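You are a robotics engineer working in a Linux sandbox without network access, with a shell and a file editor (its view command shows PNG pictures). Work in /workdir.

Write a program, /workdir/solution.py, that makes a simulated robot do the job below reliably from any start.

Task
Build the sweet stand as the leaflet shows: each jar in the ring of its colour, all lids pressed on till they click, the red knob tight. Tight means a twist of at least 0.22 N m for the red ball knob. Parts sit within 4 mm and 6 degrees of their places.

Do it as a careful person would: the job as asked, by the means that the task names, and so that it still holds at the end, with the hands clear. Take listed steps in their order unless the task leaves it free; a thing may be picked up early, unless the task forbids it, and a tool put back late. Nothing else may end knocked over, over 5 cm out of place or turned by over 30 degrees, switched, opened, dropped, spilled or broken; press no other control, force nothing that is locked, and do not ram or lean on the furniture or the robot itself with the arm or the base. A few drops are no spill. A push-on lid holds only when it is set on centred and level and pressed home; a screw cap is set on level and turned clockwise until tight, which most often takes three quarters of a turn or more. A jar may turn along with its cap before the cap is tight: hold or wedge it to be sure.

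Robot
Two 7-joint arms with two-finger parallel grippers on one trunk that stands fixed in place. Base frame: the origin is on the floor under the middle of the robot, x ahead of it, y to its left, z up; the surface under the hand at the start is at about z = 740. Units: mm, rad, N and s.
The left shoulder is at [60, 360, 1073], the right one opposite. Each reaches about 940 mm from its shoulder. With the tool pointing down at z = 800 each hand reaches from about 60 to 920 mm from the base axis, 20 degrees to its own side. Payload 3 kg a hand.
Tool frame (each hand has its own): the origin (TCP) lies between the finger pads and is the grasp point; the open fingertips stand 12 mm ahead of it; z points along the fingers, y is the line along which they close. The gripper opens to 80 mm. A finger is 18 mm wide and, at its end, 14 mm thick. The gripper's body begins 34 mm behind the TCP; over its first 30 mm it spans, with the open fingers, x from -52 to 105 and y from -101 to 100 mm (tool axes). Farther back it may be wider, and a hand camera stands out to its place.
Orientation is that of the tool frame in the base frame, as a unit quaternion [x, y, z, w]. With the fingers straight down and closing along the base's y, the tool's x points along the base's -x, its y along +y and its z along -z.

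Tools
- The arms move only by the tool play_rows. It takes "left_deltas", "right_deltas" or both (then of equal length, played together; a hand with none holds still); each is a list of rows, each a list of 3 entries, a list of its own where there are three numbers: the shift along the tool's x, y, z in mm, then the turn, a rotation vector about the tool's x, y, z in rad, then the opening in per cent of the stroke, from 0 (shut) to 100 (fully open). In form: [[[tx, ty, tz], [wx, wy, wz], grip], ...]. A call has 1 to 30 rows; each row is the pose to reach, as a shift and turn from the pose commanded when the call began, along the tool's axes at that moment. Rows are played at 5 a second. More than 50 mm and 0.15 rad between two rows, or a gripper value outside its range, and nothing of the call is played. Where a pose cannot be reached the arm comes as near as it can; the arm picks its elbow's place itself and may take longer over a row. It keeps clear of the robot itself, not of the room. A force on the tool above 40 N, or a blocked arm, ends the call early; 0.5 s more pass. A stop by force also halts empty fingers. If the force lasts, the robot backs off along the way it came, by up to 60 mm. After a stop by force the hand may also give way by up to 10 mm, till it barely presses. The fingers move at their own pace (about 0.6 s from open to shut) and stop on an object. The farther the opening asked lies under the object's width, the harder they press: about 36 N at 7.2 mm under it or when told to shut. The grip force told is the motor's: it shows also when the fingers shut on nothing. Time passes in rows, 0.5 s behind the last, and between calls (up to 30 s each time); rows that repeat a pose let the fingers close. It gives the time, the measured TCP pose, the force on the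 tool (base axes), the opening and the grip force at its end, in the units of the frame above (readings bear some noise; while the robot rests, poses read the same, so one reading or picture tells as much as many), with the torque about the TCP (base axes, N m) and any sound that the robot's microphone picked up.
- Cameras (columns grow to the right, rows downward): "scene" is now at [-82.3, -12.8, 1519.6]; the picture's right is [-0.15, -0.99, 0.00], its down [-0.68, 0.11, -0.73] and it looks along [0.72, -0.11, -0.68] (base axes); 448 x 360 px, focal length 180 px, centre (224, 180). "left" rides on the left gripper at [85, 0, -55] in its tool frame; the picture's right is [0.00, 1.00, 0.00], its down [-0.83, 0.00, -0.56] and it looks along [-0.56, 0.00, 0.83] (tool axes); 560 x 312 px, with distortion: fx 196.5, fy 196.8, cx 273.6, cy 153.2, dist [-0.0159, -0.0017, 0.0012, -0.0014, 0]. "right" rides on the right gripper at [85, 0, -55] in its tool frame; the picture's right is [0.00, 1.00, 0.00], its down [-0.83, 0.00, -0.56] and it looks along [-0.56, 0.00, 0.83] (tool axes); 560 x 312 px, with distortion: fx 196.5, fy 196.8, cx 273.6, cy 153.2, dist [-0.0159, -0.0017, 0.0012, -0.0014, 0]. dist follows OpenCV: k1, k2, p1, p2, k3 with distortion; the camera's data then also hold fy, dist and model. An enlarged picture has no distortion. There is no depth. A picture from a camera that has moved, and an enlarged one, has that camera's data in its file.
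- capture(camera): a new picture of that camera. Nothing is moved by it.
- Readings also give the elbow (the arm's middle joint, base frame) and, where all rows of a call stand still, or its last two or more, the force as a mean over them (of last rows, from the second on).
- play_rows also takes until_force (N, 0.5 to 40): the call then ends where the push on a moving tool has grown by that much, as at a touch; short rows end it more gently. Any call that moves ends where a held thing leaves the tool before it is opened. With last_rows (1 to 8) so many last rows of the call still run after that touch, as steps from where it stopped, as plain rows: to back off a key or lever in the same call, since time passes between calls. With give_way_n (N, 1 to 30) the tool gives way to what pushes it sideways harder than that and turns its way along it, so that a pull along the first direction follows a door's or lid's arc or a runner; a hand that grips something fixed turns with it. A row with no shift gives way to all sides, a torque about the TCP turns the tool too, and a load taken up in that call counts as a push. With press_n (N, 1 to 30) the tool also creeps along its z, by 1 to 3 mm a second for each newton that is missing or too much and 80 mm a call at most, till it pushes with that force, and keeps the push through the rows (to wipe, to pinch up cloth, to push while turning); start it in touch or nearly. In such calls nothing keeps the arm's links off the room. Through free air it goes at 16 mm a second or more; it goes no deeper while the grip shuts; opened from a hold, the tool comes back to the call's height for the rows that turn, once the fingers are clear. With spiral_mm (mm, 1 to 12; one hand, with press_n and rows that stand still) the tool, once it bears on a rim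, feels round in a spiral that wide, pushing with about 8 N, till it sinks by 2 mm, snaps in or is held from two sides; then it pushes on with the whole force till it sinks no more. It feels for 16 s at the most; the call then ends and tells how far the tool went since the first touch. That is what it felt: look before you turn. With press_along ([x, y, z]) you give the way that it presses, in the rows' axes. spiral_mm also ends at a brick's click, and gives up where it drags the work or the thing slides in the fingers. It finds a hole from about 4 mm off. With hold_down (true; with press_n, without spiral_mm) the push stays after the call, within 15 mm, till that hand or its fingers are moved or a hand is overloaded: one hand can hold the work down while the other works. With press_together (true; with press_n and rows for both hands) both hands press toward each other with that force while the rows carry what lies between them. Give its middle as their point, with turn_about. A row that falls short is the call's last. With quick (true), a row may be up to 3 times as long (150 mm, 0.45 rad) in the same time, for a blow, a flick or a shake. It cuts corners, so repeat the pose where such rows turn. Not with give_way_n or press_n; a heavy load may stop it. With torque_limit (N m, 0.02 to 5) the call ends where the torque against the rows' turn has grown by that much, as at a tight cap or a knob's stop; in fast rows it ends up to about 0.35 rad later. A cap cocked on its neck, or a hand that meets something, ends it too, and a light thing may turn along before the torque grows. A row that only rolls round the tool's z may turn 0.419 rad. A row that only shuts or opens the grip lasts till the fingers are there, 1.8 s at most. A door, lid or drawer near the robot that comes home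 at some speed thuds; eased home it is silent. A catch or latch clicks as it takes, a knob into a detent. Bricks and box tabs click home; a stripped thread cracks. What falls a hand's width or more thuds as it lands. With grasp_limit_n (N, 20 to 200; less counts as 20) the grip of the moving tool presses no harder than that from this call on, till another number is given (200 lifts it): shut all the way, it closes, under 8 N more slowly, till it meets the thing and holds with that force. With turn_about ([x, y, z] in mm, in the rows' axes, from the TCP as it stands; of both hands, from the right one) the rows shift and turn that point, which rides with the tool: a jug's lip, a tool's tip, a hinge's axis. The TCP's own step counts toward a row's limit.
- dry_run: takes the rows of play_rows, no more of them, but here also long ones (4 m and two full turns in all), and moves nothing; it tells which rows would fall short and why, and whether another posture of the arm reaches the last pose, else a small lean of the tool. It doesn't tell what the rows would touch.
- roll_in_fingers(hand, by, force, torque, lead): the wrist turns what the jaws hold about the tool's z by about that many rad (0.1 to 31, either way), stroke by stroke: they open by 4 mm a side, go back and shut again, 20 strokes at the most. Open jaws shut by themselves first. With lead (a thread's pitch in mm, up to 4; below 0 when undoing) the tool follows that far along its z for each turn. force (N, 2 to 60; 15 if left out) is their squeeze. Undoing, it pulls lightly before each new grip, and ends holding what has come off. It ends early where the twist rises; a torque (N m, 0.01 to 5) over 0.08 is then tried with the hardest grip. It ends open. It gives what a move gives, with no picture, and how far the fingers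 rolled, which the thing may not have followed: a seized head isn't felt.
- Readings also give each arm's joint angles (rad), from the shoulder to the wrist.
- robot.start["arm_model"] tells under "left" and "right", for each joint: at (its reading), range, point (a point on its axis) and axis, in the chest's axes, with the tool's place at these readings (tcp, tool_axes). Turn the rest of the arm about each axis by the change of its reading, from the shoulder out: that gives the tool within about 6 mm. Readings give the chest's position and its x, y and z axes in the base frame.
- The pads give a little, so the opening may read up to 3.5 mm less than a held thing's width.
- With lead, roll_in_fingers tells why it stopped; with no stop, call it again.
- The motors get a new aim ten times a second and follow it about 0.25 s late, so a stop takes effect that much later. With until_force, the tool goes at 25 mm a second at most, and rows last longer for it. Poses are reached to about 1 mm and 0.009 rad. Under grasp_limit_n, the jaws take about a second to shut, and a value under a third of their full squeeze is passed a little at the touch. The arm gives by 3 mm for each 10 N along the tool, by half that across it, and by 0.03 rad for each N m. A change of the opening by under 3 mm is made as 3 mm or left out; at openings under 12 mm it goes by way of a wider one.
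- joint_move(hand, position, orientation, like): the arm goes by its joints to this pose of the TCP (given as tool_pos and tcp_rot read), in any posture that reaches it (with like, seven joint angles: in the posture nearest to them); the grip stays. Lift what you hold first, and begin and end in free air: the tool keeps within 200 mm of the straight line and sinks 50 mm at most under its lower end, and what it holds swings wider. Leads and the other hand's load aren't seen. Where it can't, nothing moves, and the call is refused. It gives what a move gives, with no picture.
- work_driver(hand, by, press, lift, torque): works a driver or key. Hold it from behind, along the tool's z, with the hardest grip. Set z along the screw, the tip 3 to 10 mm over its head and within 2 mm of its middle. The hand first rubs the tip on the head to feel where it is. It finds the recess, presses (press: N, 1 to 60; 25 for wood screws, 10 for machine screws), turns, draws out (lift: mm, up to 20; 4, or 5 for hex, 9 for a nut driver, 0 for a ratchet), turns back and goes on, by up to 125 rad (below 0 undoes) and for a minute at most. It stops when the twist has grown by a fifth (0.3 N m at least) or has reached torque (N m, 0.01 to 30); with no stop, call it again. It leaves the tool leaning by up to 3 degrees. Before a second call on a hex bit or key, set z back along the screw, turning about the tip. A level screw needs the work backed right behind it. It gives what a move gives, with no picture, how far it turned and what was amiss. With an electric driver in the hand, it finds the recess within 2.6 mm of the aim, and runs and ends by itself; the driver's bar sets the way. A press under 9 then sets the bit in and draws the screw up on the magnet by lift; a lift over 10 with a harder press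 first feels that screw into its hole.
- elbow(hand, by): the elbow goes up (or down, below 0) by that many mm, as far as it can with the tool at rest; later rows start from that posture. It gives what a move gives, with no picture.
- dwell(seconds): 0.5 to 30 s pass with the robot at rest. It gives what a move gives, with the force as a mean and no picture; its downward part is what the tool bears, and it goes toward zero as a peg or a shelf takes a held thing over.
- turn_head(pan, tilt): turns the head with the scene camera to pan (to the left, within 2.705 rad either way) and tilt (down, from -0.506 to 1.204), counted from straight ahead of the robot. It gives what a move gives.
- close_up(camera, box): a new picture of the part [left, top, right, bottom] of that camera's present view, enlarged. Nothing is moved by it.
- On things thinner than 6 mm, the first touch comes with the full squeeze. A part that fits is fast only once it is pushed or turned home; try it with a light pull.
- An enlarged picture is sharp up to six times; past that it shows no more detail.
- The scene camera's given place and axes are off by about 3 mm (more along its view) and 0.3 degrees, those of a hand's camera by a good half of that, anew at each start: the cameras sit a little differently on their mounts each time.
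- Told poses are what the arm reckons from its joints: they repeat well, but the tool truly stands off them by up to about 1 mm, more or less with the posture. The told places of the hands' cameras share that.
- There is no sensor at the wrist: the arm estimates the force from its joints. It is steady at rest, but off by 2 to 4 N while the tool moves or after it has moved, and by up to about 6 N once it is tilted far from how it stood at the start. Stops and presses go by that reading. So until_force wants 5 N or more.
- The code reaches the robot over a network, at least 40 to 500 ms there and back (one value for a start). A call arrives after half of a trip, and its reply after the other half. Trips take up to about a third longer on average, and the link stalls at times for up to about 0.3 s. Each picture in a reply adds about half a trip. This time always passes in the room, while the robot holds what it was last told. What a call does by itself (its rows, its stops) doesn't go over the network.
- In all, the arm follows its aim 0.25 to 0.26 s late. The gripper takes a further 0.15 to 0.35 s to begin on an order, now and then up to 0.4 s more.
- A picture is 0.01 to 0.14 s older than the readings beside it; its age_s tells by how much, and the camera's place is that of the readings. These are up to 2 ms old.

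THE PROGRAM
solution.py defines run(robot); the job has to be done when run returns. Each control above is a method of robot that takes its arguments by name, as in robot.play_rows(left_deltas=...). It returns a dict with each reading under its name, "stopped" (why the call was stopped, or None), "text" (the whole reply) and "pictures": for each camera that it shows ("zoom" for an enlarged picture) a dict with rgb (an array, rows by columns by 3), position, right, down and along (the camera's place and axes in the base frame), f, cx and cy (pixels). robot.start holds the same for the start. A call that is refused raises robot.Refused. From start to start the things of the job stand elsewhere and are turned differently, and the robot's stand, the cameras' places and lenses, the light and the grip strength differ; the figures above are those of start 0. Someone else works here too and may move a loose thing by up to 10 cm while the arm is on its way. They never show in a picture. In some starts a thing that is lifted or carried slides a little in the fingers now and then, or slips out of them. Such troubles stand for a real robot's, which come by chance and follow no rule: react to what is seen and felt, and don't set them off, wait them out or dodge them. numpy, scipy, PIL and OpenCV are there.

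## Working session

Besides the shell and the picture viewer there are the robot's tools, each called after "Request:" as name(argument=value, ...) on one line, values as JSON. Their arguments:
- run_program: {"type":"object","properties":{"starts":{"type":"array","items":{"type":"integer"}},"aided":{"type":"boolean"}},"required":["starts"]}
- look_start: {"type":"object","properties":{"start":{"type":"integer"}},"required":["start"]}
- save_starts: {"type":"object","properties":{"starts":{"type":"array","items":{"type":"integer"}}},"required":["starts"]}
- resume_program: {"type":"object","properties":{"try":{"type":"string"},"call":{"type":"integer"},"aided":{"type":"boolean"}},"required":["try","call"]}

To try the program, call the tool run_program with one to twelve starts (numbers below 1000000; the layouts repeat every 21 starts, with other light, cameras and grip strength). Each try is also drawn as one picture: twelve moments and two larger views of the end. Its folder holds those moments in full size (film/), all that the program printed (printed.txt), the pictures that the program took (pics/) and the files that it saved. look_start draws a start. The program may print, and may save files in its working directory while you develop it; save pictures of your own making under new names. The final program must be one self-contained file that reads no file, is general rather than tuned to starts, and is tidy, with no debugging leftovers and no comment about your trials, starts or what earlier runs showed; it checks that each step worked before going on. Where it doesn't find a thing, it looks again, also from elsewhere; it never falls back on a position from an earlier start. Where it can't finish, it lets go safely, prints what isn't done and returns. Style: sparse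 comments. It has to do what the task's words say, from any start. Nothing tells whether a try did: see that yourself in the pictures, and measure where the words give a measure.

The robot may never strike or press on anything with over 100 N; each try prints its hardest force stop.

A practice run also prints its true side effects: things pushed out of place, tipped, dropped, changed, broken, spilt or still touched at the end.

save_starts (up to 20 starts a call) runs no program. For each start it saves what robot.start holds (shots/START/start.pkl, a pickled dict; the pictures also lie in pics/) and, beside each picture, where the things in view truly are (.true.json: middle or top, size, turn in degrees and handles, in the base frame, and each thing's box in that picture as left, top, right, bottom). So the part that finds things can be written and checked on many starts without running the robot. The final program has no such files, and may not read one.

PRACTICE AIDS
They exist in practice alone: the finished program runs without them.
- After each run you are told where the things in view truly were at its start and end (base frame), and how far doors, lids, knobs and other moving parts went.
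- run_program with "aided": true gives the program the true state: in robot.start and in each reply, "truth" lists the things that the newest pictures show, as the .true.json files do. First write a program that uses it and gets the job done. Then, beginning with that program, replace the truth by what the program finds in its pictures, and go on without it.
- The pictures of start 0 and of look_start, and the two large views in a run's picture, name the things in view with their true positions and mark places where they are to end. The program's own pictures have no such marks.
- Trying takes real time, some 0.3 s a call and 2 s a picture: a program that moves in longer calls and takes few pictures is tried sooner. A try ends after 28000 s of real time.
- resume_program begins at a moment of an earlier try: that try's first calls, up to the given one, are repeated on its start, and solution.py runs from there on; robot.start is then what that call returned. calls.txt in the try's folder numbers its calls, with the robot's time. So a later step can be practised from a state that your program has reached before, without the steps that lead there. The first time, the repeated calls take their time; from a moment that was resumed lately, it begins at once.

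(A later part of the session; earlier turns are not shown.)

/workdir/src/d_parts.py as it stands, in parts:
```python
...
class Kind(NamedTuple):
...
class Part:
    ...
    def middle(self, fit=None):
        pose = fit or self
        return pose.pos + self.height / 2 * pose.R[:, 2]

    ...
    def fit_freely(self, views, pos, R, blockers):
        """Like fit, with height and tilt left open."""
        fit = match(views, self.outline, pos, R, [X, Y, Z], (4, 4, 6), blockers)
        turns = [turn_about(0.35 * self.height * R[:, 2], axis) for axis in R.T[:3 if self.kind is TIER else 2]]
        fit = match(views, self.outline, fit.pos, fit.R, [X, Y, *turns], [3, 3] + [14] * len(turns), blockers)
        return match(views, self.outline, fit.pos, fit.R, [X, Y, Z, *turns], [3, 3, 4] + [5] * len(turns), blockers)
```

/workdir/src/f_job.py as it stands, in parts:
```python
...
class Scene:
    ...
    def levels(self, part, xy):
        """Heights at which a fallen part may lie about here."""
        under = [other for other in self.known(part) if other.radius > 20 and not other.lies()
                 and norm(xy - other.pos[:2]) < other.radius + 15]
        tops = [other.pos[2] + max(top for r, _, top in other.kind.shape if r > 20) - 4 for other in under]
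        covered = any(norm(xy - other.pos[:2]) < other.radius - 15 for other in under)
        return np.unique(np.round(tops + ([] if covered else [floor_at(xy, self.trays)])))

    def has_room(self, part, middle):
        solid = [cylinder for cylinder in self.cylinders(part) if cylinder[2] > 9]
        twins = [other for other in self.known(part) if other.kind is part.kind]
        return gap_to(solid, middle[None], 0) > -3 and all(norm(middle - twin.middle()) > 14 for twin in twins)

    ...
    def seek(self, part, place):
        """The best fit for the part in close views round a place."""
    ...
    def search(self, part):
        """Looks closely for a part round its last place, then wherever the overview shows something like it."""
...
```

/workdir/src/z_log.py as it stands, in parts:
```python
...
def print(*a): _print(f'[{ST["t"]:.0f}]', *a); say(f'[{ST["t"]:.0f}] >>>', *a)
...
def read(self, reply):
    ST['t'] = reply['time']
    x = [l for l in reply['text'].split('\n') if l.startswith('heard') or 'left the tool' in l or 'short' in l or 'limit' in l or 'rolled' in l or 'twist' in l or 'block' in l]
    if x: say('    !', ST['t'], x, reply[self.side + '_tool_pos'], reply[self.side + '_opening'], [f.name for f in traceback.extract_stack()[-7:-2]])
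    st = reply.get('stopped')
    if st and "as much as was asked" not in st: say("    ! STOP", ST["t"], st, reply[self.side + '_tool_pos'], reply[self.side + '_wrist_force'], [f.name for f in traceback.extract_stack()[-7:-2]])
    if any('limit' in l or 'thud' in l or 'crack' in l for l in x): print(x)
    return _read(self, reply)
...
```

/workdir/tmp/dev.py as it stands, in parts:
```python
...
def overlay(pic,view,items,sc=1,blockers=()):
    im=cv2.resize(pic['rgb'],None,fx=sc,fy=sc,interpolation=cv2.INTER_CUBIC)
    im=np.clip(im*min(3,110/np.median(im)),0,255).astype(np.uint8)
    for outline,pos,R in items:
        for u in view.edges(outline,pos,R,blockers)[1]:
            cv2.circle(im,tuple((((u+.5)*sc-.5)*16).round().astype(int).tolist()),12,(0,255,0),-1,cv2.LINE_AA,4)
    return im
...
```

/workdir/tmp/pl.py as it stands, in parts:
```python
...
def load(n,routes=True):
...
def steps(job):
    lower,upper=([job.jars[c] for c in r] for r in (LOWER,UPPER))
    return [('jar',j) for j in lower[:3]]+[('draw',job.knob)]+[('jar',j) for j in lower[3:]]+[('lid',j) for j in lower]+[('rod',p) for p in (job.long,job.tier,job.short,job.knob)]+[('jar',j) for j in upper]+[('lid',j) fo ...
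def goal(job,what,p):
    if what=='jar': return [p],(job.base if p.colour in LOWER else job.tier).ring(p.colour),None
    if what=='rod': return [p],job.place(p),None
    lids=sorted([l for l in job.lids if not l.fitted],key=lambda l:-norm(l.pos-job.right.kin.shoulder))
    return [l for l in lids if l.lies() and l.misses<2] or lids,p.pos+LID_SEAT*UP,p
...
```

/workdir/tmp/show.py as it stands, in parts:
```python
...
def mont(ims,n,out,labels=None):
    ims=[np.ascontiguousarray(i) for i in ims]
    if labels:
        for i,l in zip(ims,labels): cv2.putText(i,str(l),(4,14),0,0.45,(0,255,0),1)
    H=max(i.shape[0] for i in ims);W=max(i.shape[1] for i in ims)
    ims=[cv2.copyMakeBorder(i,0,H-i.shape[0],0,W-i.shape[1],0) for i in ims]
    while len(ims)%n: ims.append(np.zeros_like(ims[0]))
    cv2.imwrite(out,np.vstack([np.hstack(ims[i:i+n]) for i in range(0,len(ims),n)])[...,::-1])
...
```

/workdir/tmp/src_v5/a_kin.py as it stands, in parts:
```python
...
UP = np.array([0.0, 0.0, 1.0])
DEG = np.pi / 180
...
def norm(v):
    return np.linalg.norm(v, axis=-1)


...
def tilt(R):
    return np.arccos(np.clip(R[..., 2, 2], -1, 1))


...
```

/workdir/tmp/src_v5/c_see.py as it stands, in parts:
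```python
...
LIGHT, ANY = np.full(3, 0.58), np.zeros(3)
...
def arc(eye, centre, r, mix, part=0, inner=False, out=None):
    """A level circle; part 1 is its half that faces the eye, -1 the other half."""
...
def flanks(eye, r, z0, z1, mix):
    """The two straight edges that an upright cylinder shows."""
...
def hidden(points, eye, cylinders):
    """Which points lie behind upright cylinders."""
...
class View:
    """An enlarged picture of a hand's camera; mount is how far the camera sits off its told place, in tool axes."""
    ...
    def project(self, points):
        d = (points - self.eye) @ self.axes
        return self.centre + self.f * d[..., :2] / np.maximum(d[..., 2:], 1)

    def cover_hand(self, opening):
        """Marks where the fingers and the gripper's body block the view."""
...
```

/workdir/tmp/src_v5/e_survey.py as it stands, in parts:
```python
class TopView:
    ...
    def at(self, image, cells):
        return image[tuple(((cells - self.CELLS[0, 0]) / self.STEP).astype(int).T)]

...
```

View /workdir/tmp/o.png

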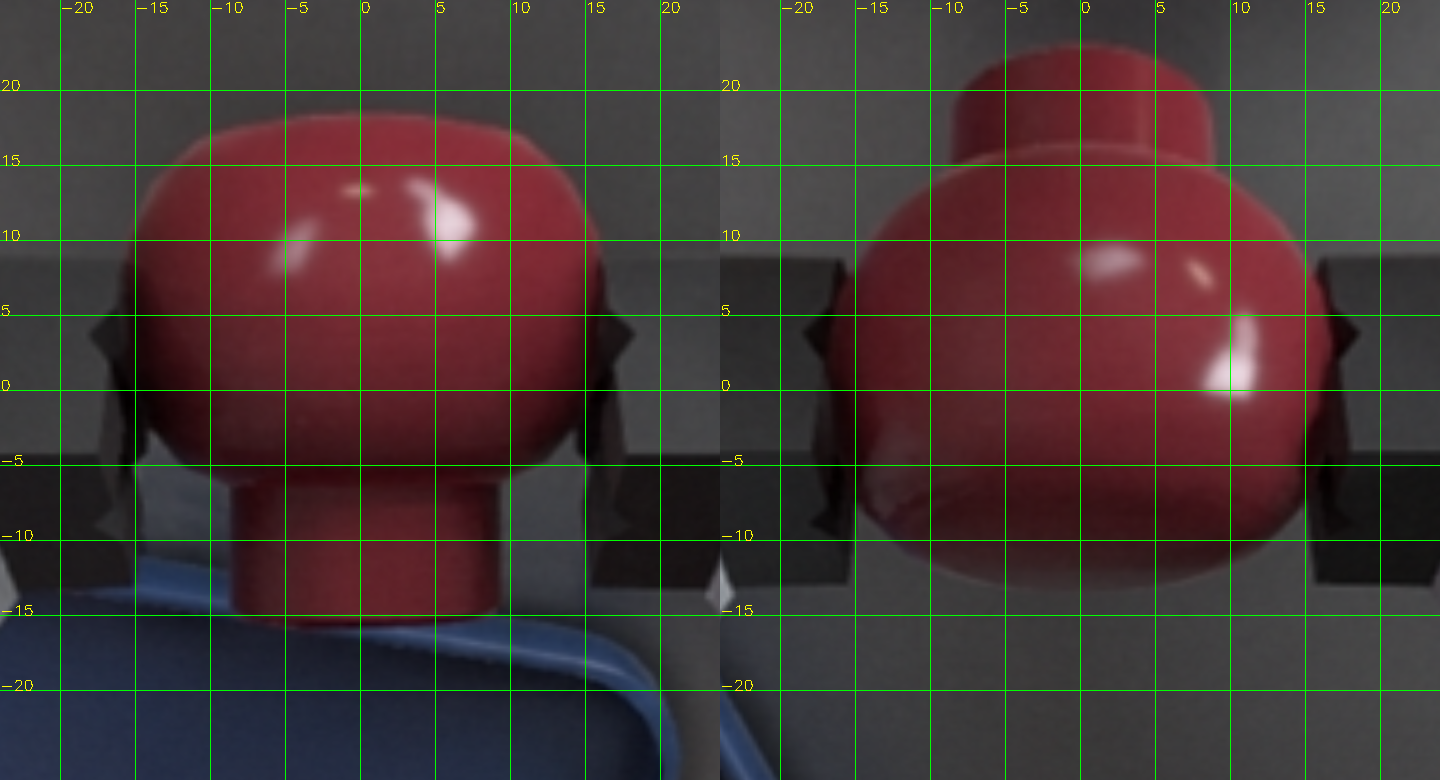

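```bash
cd /workdir; export OPENBLAS_NUM_THREADS=1; python3 - <<'E'
import json,glob
for f in glob.glob('shots/3/pics/*.true.json'):
    T=json.load(open(f)); T=T if isinstance(T,list) else T.get('things',T)
    print(f,[t for t in T if 'knob' in str(t)])
E
python3 tmp/pt.py <<'E'
@@ c_see.py
<<<<
def ball(eye, centre, r, squash):
....
def ring(eye, foot, colour):
====
def contour(eye, profile):
    """The edge that a rounded, turned body shows; its profile is rows of radius and height."""
    radii, heights = np.array(profile, float).T
    sight = eye - heights.mean() * UP
    rows = arc(eye, 0 * UP, radii.max(), ANY)
    rows[:, :3] = rows[:, :3] @ Rotation.align_vectors([sight], [UP])[0].as_matrix().T
    normals = rows[:, 2] + radii.max() * sight / (sight @ sight)
    level = norm(normals[:, :2])
    k = (np.outer(level, radii) + np.outer(normals[:, 2], heights)).argmax(1)
    rows[:, 0] = np.c_[normals[:, :2] * (radii[k] / level)[:, None], heights[k]]
    return rows


>>>>
@@ d_parts.py
<<<<
            head, neck = ball(eye, 21 * UP, 16.7, 0.935), arc(eye, 0 * UP, 9, ANY, int(eye[2] > 0))
....
            rows += [arc(eye, 0 * UP, 4.1, LIGHT
====
            head, neck = contour(eye, KNOB_HEAD), np.vstack([arc(eye, 0 * UP, 9, ANY, int(eye[2] > 0)), flanks(eye, 9, 0, 8, ANY)])
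            rows = [head[~hidden(head[:, 0], eye, [(0, 0, 9, -2, 8)])], neck[~hidden(neck[:, 0], eye, [(0, 0, 16.3, 15, 25), (0, 0, 13, 10, 31)])]]
>>>>
<<<<
KNOB = Kind(((16.5, 15, 27), (13, 8, 33), (9, 0, 36)),
====
KNOB_HEAD = ((10, 8.7), (12.3, 9.7), (15, 13), (16.3, 16.5), (16.7, 20.5), (15.9, 25.5), (13.8, 29.7), (10.7, 32.5))
KNOB = Kind(((16.5, 15, 26), (9, 0, 15), (13, 9, 33)),
>>>>
E
cat > tmp/kn.py <<'E'
"""knob searches, offline"""
exec(open('/workdir/tmp/pl.py').read())
import re
def cases(run):
    r=Run(run); ks=[k for k,d in r.pics.items() if 'seek' in d['by']]; L=[l for l in open(f'/workdir/runs/{run}/log.txt') if '] seek (' in l]; out=[]
    for l in L:
        t=float(re.search(r'\[(\d+)\]',l)[1]); k=[k for k in ks if r.pics[k]['t']<=t+.6][-3:]; place=np.array(eval(re.search(r'array\((\[.*?\])\)',l)[1]))
        out.append((re.search(r"seek \('(.*?)'",l)[1],k,place,l))
    return r,out
if sys.argv[0].endswith('kn.py'):
  out=[]
  for run in sys.argv[2:]:
    r,C=cases(run); job=load(int(run.split('start')[1])%21)
    for what,p in [s for s in steps(job) if s[0]!='draw'][:13]:
        c,seat,sup=goal(job,what,p); q=c[0]; q.pos,q.R,q.on_stand,q.fitted=seat,job.base.R,True,True
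    for name,ks,place,l in [c for c in C if c[0]=='knob'][:9]:
        V=[View(r.pic(k),r.pics[k]['mount']) for k in ks]; [v.cover_hand(r.pics[k]['opening']) for v,k in zip(V,ks)]
        it=iter(V); job.inspect=lambda *a:next(it); t0=time.time(); f=job.seek(job.knob,place)
        print(len(out),run,ks[0],f.pos,round(tilt(f.R)/DEG),round(f.share,2),f.points,'| was',l.split('->')[1].split(')')[1],f'{time.time()-t0:.0f}s',flush=True)
        ims=[]
        for v,k in zip(V,ks):
            p=r.pic(k); im=overlay(p,v,[(job.knob.outline,f.pos,f.R)],3); c=v.project(job.knob.middle(f))*3; s=3*v.f*28/norm(v.eye-f.pos)
            ims.append(cv2.warpAffine(im,np.array([[65/s,0,65-c[0]*65/s],[0,65/s,65-c[1]*65/s]]),(130,130),flags=cv2.INTER_AREA))
        out.append(np.hstack(ims))
  mont(out,4,sys.argv[1],range(len(out)))
E
python3 tmp/pt.py <<'E'
@@ f_job.py
<<<<
                fits = abs(self.levels(part, cell) - level).min(initial=9) < 5
....
        return [entry[1:] for
====
                for z in self.levels(part, cell):
                    if abs(z - level) < 5 and self.has_room(part, np.r_[cell, z + min(part.radius, part.height / 2)]):
                        found.append((top.at(likeness, cell), cell, z))
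>>>>
<<<<
            for rough in sorted(fits, key=lambda fit: -fit.share)[:4]:
....
            if best.share > part.kind.proof + 0.1:
====
            for rough in sorted(fits, key=lambda fit: -fit.evidence())[:4]:
                fit = part.fit_freely(views, rough.pos, rough.R, blockers)
                if fit.evidence() + rough.evidence() / 2 > most:
                    best, most = fit, fit.evidence() + rough.evidence() / 2
>>>>
@@ c_see.py
<<<<
    points: int = 0  # of the outline that are visible
====
    points: int = 0  # of the outline that are visible

    def evidence(self):
        return (self.share - 0.3) * np.sqrt(self.points)
>>>>
E
(timeout 560 python3 tmp/kn.py tmp/o.png 028_start72 028_start83 027_start63 & timeout 560 python3 tmp/kn.py tmp/o2.png 028_start67 028_start81; wait) | sort -k2,2 -k1,1n
```

```text
shots/3/pics/000_scene.true.json []
shots/3/pics/000_right.true.json []
shots/3/pics/000_left.true.json []
patched 2
patched 2
10 027_start63 216 [824.46  28.76 745.85] 0 0.85 132 | was , 0, 0.86, 129 2s
0 028_start67 179 [619.42 -61.02 740.69] 0 0.85 132 | was , 66, 0.77, 158 2s
1 028_start67 185 [639.32 -49.69 748.66] 69 0.81 198 | was , 67, 0.81, 153 1s
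2 028_start67 191 [619.59 -59.04 740.37] 1 0.9 132 | was , 66, 0.75, 149 1s
3 028_start67 204 [619.44 -59.54 740.01] 0 0.9 132 | was , 67, 0.71, 150 1s
4 028_start67 210 [635.06 -71.09 748.66] 69 0.82 199 | was , 67, 0.79, 155 1s
5 028_start67 216 [619.53 -58.53 740.2 ] 0 0.85 132 | was , 66, 0.74, 148 1s
6 028_start67 222 [617.45 -59.32 740.07] 1 0.85 132 | was , 67, 0.73, 148 1s
7 028_start67 235 [617.23 -59.75 739.47] 0 0.88 132 | was , 67, 0.71, 152 1s
8 028_start67 241 [639.06 -55.55 748.72] 68 0.82 195 | was , 67, 0.79, 150 2s
0 028_start72 153 [816.25 236.45 745.32] 0 0.94 132 | was , 0, 0.95, 129 1s
1 028_start72 170 [553.4  -11.72 771.77] 176 0.84 331 | was , 68, 0.62, 136 2s
2 028_start72 176 [614.62 -12.11 748.  ] 69 0.77 195 | was , 68, 0.87, 150 2s
3 028_start72 182 [636.53 -41.54 749.32] 69 0.79 199 | was , 67, 0.81, 152 2s
4 028_start72 188 [617.72 -40.43 740.05] 1 0.89 132 | was , 66, 0.69, 151 1s
5 028_start72 194 [634.72 -51.8  748.73] 68 0.77 198 | was , 66, 0.8, 152 1s
6 028_start72 200 [619.15 -39.8  739.96] 0 0.9 132 | was , 66, 0.72, 150 1s
7 028_start72 206 [617.06 -40.78 740.2 ] 1 0.86 132 | was , 66, 0.72, 150 1s
8 028_start72 212 [635.79 -51.33 748.23] 67 0.78 199 | was , 66, 0.76, 153 1s
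9 028_start81 124 [ 551.95 -210.28  749.65] 68 0.42 85 | was , 66, 0.47, 74 5s
10 028_start81 127 [ 542.82 -225.31  739.65] 0 0.82 132 | was , 66, 0.71, 150 1s
11 028_start81 133 [600.63 -79.8  748.56] 69 0.71 199 | was , 65, 0.75, 157 1s
12 028_start81 139 [600.14 -57.73 739.69] 0 0.92 132 | was , 68, 0.69, 148 1s
13 028_start81 152 [599.92 -57.72 740.26] 1 0.93 132 | was , 66, 0.72, 149 1s
14 028_start81 158 [597.67 -60.34 739.44] 0 0.79 132 | was , 66, 0.67, 150 1s
15 028_start81 164 [597.82 -60.47 739.65] 0 0.79 132 | was , 66, 0.7, 151 1s
16 028_start81 176 [597.39 -60.05 740.19] 0 0.82 132 | was , 66, 0.7, 150 1s
17 028_start81 188 [596.58 -60.29 739.7 ] 0 0.82 132 | was , 67, 0.7, 148 1s
9 028_start83 55 [876.05  -8.49 744.75] 0 0.81 132 | was , 0, 0.81, 129 1s
```

View /workdir/tmp/o2.png

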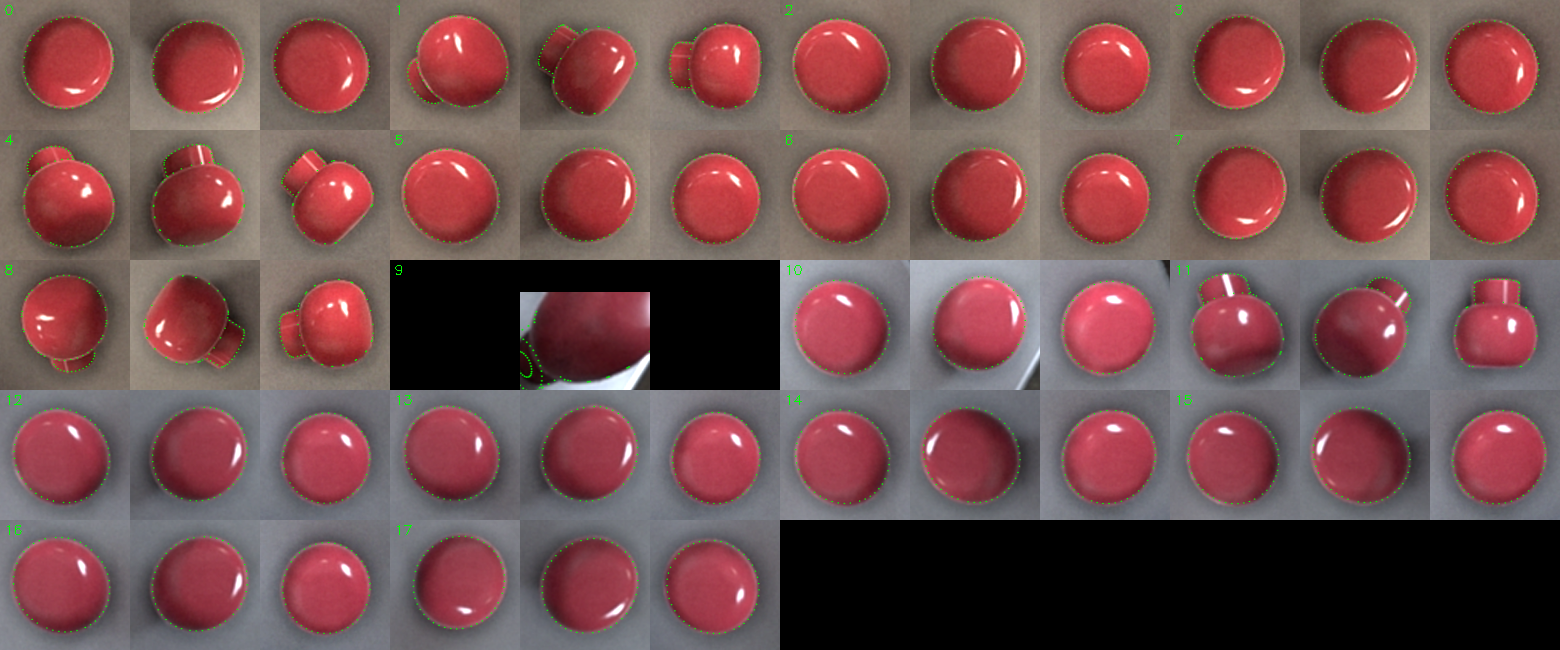

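```bash
cd /workdir; sed -n '/INJECT drop upper/,/upper tier DONE/p' runs/028_start67/log.txt | sed 's/np.float64//g; s/array//g; s/ cpu.*//; s/  */ /g' | cut -c1-170 | grep -v "None$"; python3 - <<'E'
import pickle
L=pickle.load(open('/workdir/runs/028_start67/log.pkl','rb')); last=None
for d in L:
    if d['k']=='pic':
        for t in d['truth']:
            if 'tier' in t['name'] and (last is None or abs(t['yaw']-last)>1.5): print(d['n'],d['t'],t['yaw'],t['centre'],d['by'][-4:]); last=t['yaw']
E
```

```text
[827] INJECT drop upper tier right [ 771.7 -508.1 779.6]
[831] >>> setback: the upper tier slipped out
 [879] survey ['upper tier']
 [889] seek ('upper tier', ([ 771.8, -507.6, 800.4]), '->', ([ 772.1, -506.1, 743.3]), 0, 0.85, 1200)
 [889] search ('upper tier', ([ 772.1, -506.1, 744. ]), 0, (([ 772., -507., 744.]), 2.0, 0))
 #125 locate rod share 0.80 moved [-0.5 0.8 0.1] tilt 0.0 err [0.1 1.1 0.1] prior [0.6 0.2 0. ]
 [902] plan ('upper tier', [772.0, -506.0, 744.0], (25, (-45, -90), (-45, -90)))
 #126 locate upper tier share 0.87 moved [-0.3 -0.8 -1.2] tilt 0.0 err [-0.2 0.1 -1.2] prior [0.1 0.9 0. ] yaw 0.4
 #127 locate upper tier share 0.85 moved [-0. -0.2 -1.2] tilt 0.0 err [-0.2 -0.1 -1.2] prior [-0.2 0.1 0. ] yaw 0.4
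 ! 922.2 ['stopped in row 6 (right hand): the held thing left the tool; the commanded pose is now the measured one'] [772.2, -511.0, 828.6] 0.0 ['back_out', 'back_out', '
 ! STOP 922.2 stopped in row 6 (right hand): the held thing left the tool; the commanded pose is now the measured one [772.2, -511.0, 828.6] [-1.1, 0.2, -1.7] ['back_out'
[922] >>> setback: the upper tier slipped out
 [969] survey ['upper tier']
 [980] seek ('upper tier', ([ 772.2, -507.4, 816.7]), '->', ([ 772.4, -505.8, 743.4]), 0, 0.85, 1202)
 [980] search ('upper tier', ([ 772.4, -505.8, 744. ]), 0, (([ 772., -507., 744.]), 2.0, 0))
 #140 locate rod share 0.74 moved [ 0.1 -0. 0.1] tilt 0.0 err [0.2 1. 0.1] prior [0.1 1.1 0. ]
 [993] plan ('upper tier', [772.0, -506.0, 744.0], (25, (-45, -90), (-45, -90)))
 #141 locate upper tier share 0.86 moved [-0.4 -0.9 -1.2] tilt 0.0 err [-0.1 0.3 -1.2] prior [0.4 1.2 0. ] yaw 0.5
 #142 locate upper tier share 0.83 moved [-0. -0.2 -1.3] tilt 0.0 err [-0.1 0.1 -1.3] prior [-0.1 0.3 0. ] yaw 0.5
 [1021] take ('right', 'upper tier', 23.9)
 #143 check_hold upper tier share 0.83 moved [ 0. -0.1 -1.3] tilt 0.6 err [-0.2 -0.4 -0.9] prior [-0.2 -0.4 0.4] yaw 0.5
 #144 check_hold upper tier share 0.84 moved [ 0. -0. -0.2] tilt 0.7 err [ 0.9 -0.5 -0.7] prior [ 0.8 -0.4 -0.5] yaw 0.2
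 [1030] sink 987 0.8 force [-1. 0. -0.8]
 [1034] sink 917 -0.4 force [-0.4 0.3 -1.9]
 [1039] sink 891 8.8 force [-0.7 1.3 0.5]
 #145 locate upper tier share 0.87 moved [ 0.2 -0.6 -0.7] tilt 0.0 err [ 0.4 -0.6 -0.7] prior [0.2 0. 0. ] yaw 0.1
 [1046] thread upper tier DONE
1 1.1 -88.0 [771.0, -507.0, 764.0] ['run', 'run', 'build', 'calibrate']
144 1022.9 -90.0 [767.0, -152.0, 1038.0] ['thread', 'over_rod', 'line_up', 'look']
338 2691.9 -49.0 [768.0, -153.0, 921.0] ['relay', 'set_down', 'look_at_hold', 'look']
350 2815.9 -4.0 [768.0, -153.0, 921.0] ['relay', 'set_down', 'look_at_hold', 'look']
```

```bash
cd /workdir; export OPENBLAS_NUM_THREADS=1; awk '/\[2[5-8][0-9][0-9]\]/{f=1} f' runs/028_start67/log.txt | sed 's/np.float64//g; s/array//g; s/ cpu.*//; s/  */ /g' | cut -c1-170 | grep -v "None)$" | sed -n '/\[26[0-9][0-9]\]/,/\[283[0-9]\]/p' | head -50; awk '$2>2660 && $2<2695' runs/028_start67/calls.txt | tr '\n' ';'; python3 - <<'E'
import pickle,numpy as np
np.set_printoptions(precision=2,suppress=True)
L=pickle.load(open('/workdir/runs/028_start67/log.pkl','rb')); last=None
for d in L:
    if d['k']=='pic' and 333<=d['n']<=351:
        print(d['n'],d['t'],d['side'],d['p'],d['R'][:,2],d['R'][:,0],[(t['yaw']) for t in d['truth'] if 'tier' in t['name']],d['by'][-3:])
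E
```

```text
 [2601] seek ('knob', ([621. , -57.4, 793.1]), '->', ([634.7, -49.6, 750. ]), 71, 0.77, 150)
 [2607] plan ('knob', [620.0, -60.0, 740.0], (16, (0, -5), (0, -50)))
 [2607] plan ('knob', [635.0, -50.0, 750.0], (16, (-40, -155), (31, -45)))
 [2607] plan ('knob', [635.0, -50.0, 750.0], (16, (-40, -155), (31, 10)))
 #330 locate knob share 0.69 moved [-1.5 -1.6 -0.2] tilt 70.7 
 #331 locate knob share 0.63 moved [ 0.2 -0.2 -0.3] tilt 70.7 
 [2636] take ('left', 'knob', 31.9)
 #332 check_hold knob share 0.29 moved [-0.1 0.2 -0.6] tilt 0.6 
 #332 check_hold knob share 0.37 moved [ 0.3 -0.4 1.8] tilt 0.6 
 #332 check_hold knob share 0.16 moved [-0.1 0. -0.6] tilt 0.6 
 #332 check_hold knob share 0.20 moved [-0.1 0.1 -0.3] tilt 0.6 
 #332 check_hold knob share 0.17 moved [ 0. -0. 0.2] tilt 0.6 
 #332 check_hold knob share 0.22 moved [-0.2 0.2 -0.4] tilt 0.6 
 #332 check_hold knob share 0.15 moved [ 0.1 -0.1 0.6] tilt 0.6 
 [2645] sink 728 14.9 force [ 0.5 -0.7 0.8]
 [2664] seek ('knob', ([620.5, -60. , 758. ]), '->', ([638.9, -57.9, 752.5]), 65, 0.72, 149)
 [2664] relay ('knob', 0, True, ([638.9, -57.9, 752.5]))
 [2670] plan ('knob', [620.0, -60.0, 740.0], (16, (0, -5), (0, -50)))
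 [2670] plan ('knob', [639.0, -58.0, 753.0], (16, (10, 0), (-55, -160)))
 [2670] plan ('knob', [639.0, -58.0, 753.0], (16, (10, 0), (-55, 145)))
 #336 locate knob share 0.90 moved [-0.8 -1.9 -0. ] tilt 64.6 
 #337 locate knob share 0.72 moved [-0.3 0.3 -0.5] tilt 64.6 
 [2692] take ('left', 'knob', 31.9)
 #338 check_hold knob share 0.47 moved [ 0. 0. -0.] tilt 0.0 
 #338 check_hold knob share 0.51 moved [0.6 0.2 0.1] tilt 0.0 
 #338 check_hold knob share 0.48 moved [1.1 0.4 0.2] tilt 0.0 
 #338 check_hold knob share 0.34 moved [0.5 0.2 0.1] tilt 0.0 
 #338 check_hold knob share 0.32 moved [1.1 0.4 0. ] tilt 0.0 
 #338 check_hold knob share 0.19 moved [0.6 0.2 0. ] tilt 0.0 
 #338 check_hold knob share 0.26 moved [0.6 0.2 0.1] tilt 0.0 
 [2703] sink 728 9.1 force [-0.6 1.6 -0.2]
 [2722] seek ('knob', ([619.7, -60.4, 758. ]), '->', ([638.8, -53.3, 748.4]), 67, 0.81, 156)
 [2722] relay ('knob', 0, True, ([638.8, -53.3, 748.4]))
 [2727] plan ('knob', [620.0, -60.0, 740.0], (16, (0, -5), (0, -50)))
 [2727] plan ('knob', [639.0, -53.0, 748.0], (16, (-40, -155), (27, -45)))
 [2727] plan ('knob', [639.0, -53.0, 748.0], (16, (-40, -155), (27, 10)))
 #342 locate knob share 0.78 moved [-1.6 -1.4 -0.2] tilt 67.0 
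 #343 locate knob share 0.71 moved [ 0.5 -0.3 -0.3] tilt 67.0 
 [2761] take ('left', 'knob', 31.6)
 #344 check_hold knob share 0.52 moved [ 0.1 -0.1 0.2] tilt 0.7 
 #344 check_hold knob share 0.18 moved [ 0.2 -0.1 0.7] tilt 0.7 
 #344 check_hold knob share 0.29 moved [-0. 0. -0.] tilt 0.7 
 #344 check_hold knob share 0.16 moved [ 0.2 -0.2 0.5] tilt 0.7 
 #344 check_hold knob share 0.18 moved [-0.1 0.1 -0.2] tilt 0.7 
 #344 check_hold knob share 0.09 moved [ 0. -0. 0.2] tilt 0.7 
 #344 check_hold knob share 0.18 moved [-0.1 0.2 -0.7] tilt 0.7 
 [2768] sink 728 12.7 force [ 0.6 -0.5 0.4]
 [2786] seek ('knob', ([620. , -60.6, 758.2]), '->', ([639.5, -58.3, 753.5]), 67, 0.74, 150)
 [2786] relay ('knob', 0, True, ([639.5, -58.3, 753.5]))
 [2792] plan ('knob', [620.0, -60.0, 740.0], (16, (0, -5), (0, -50)))
1320 2660.9 s joint_move;1321 2661.2 s close_up;1322 2663.9 s joint_move;1323 2664.3 s close_up;1324 2667.7 s joint_move;1325 2669.6 s joint_move;1326 2673.1 s play_rows;1327 2675.2 s joint_move;1328 2677.2 s joint_move;1329 2677.5 s close_up;1330 2679.0 s joint_move;1331 2679.3 s close_up;1332 2680.6 s joint_move;1333 2683.2 s play_rows;1334 2684.9 s play_rows;1335 2687.5 s play_rows;1336 2691.9 s joint_move;1337 2692.2 s close_up;1338 2694.4 s joint_move;333 2658.1 right [561.7   5.5 912. ] [-0.05 -0.27 -0.96] [-0.16 -0.95  0.28] [-90.0] ['seek', 'inspect', 'look']
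334 2660.9 right [602.6  40.  903. ] [ 0.32 -0.27 -0.91] [ 0.69 -0.58  0.42] [-90.0] ['seek', 'inspect', 'look']
335 2663.9 right [630.2 -43.6 929.9] [ 0.01 -0.04 -1.  ] [ 0.17 -0.98  0.04] [-90.0] ['seek', 'inspect', 'look']
336 2677.2 left [620.3 -57.8 856.6] [ 0.17  0.   -0.99] [-0.99 -0.   -0.17] [-90.0] ['take', 'reach_round', 'look']
337 2679.0 left [620.2 -59.7 801.1] [ 0.17  0.   -0.98] [-0.98  0.   -0.17] [-90.0] ['take', 'reach_round', 'look']
338 2691.9 left [615.8 -61.7 852.7] [ 0.76  0.29 -0.58] [0.54 0.2  0.82] [-49.0] ['set_down', 'look_at_hold', 'look']
339 2716.3 right [561.2   4.8 911.8] [-0.05 -0.27 -0.96] [-0.17 -0.95  0.28] [-49.0] ['seek', 'inspect', 'look']
340 2718.9 right [601.7  39.3 902.6] [ 0.32 -0.27 -0.91] [ 0.7  -0.58  0.42] [-49.0] ['seek', 'inspect', 'look']
341 2721.9 right [629.2 -44.6 930. ] [ 0.01 -0.04 -1.  ] [ 0.17 -0.98  0.04] [-49.0] ['seek', 'inspect', 'look']
342 2742.8 left [620.8 -61.5 849.6] [ 0.58  0.27 -0.77] [0.69 0.32 0.64] [-49.0] ['take', 'reach_round', 'look']
343 2744.6 left [619.9 -63.8 793.9] [ 0.58  0.27 -0.76] [0.69 0.33 0.64] [-49.0] ['take', 'reach_round', 'look']
344 2761.1 left [617.9 -58.4 853. ] [ 0.32 -0.32 -0.89] [-0.63  0.63 -0.45] [-49.0] ['set_down', 'look_at_hold', 'look']
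345 2781.2 right [561.3   4.  911.9] [-0.05 -0.27 -0.96] [-0.17 -0.95  0.27] [-49.0] ['seek', 'inspect', 'look']
346 2783.8 right [603.   39.4 903.5] [ 0.32 -0.27 -0.91] [ 0.7  -0.58  0.42] [-49.0] ['seek', 'inspect', 'look']
347 2786.1 right [630.1 -45.  929.8] [ 0.   -0.04 -1.  ] [ 0.17 -0.99  0.04] [-49.0] ['seek', 'inspect', 'look']
348 2799.9 left [620.7 -57.6 857.5] [ 0.17  0.   -0.99] [-0.99 -0.   -0.17] [-49.0] ['take', 'reach_round', 'look']
349 2801.8 left [619.6 -60.2 801.2] [ 0.18  0.   -0.98] [-0.98  0.01 -0.18] [-49.0] ['take', 'reach_round', 'look']
350 2815.9 left [615.5 -62.1 852.8] [ 0.79  0.28 -0.55] [0.51 0.19 0.84] [-4.0] ['set_down', 'look_at_hold', 'look']
351 2838.9 right [561.8   5.6 912.4] [-0.05 -0.27 -0.96] [-0.16 -0.95  0.28] [-4.0] ['seek', 'inspect', 'look']
```

```bash
cd /workdir; ls; cat build.sh; wc -l src/*.py; ls runs | tail -20
```

```text
build.sh
exp1.py
exp2.py
exp3.py
kin.py
lib0.py
pics
runs
shots
solution.py
src
start0
tmp
#!/bin/sh
cd /workdir
cat src/[a-f]_*.py > solution.py
[ -n "$1" ] && cat src/z_log.py >> solution.py
[ "$1" = drop ] && cat src/z_drop.py >> solution.py
python3 -c "import ast;ast.parse(open('/workdir/solution.py').read())" && wc solution.py
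  154 src/a_kin.py
  269 src/b_move.py
  209 src/c_see.py
  191 src/d_parts.py
  146 src/e_survey.py
  730 src/f_job.py
   22 src/z_drop.py
   71 src/z_log.py
 1792 total
024_start55
024_start56
024_start57
024_start58
024_start59
024_start60
024_start61
024_start62
025_start20
025_start29
025_start38
026_start20
027_start63
027_start67
027_start72
027_start77
028_start67
028_start72
028_start81
028_start83
```

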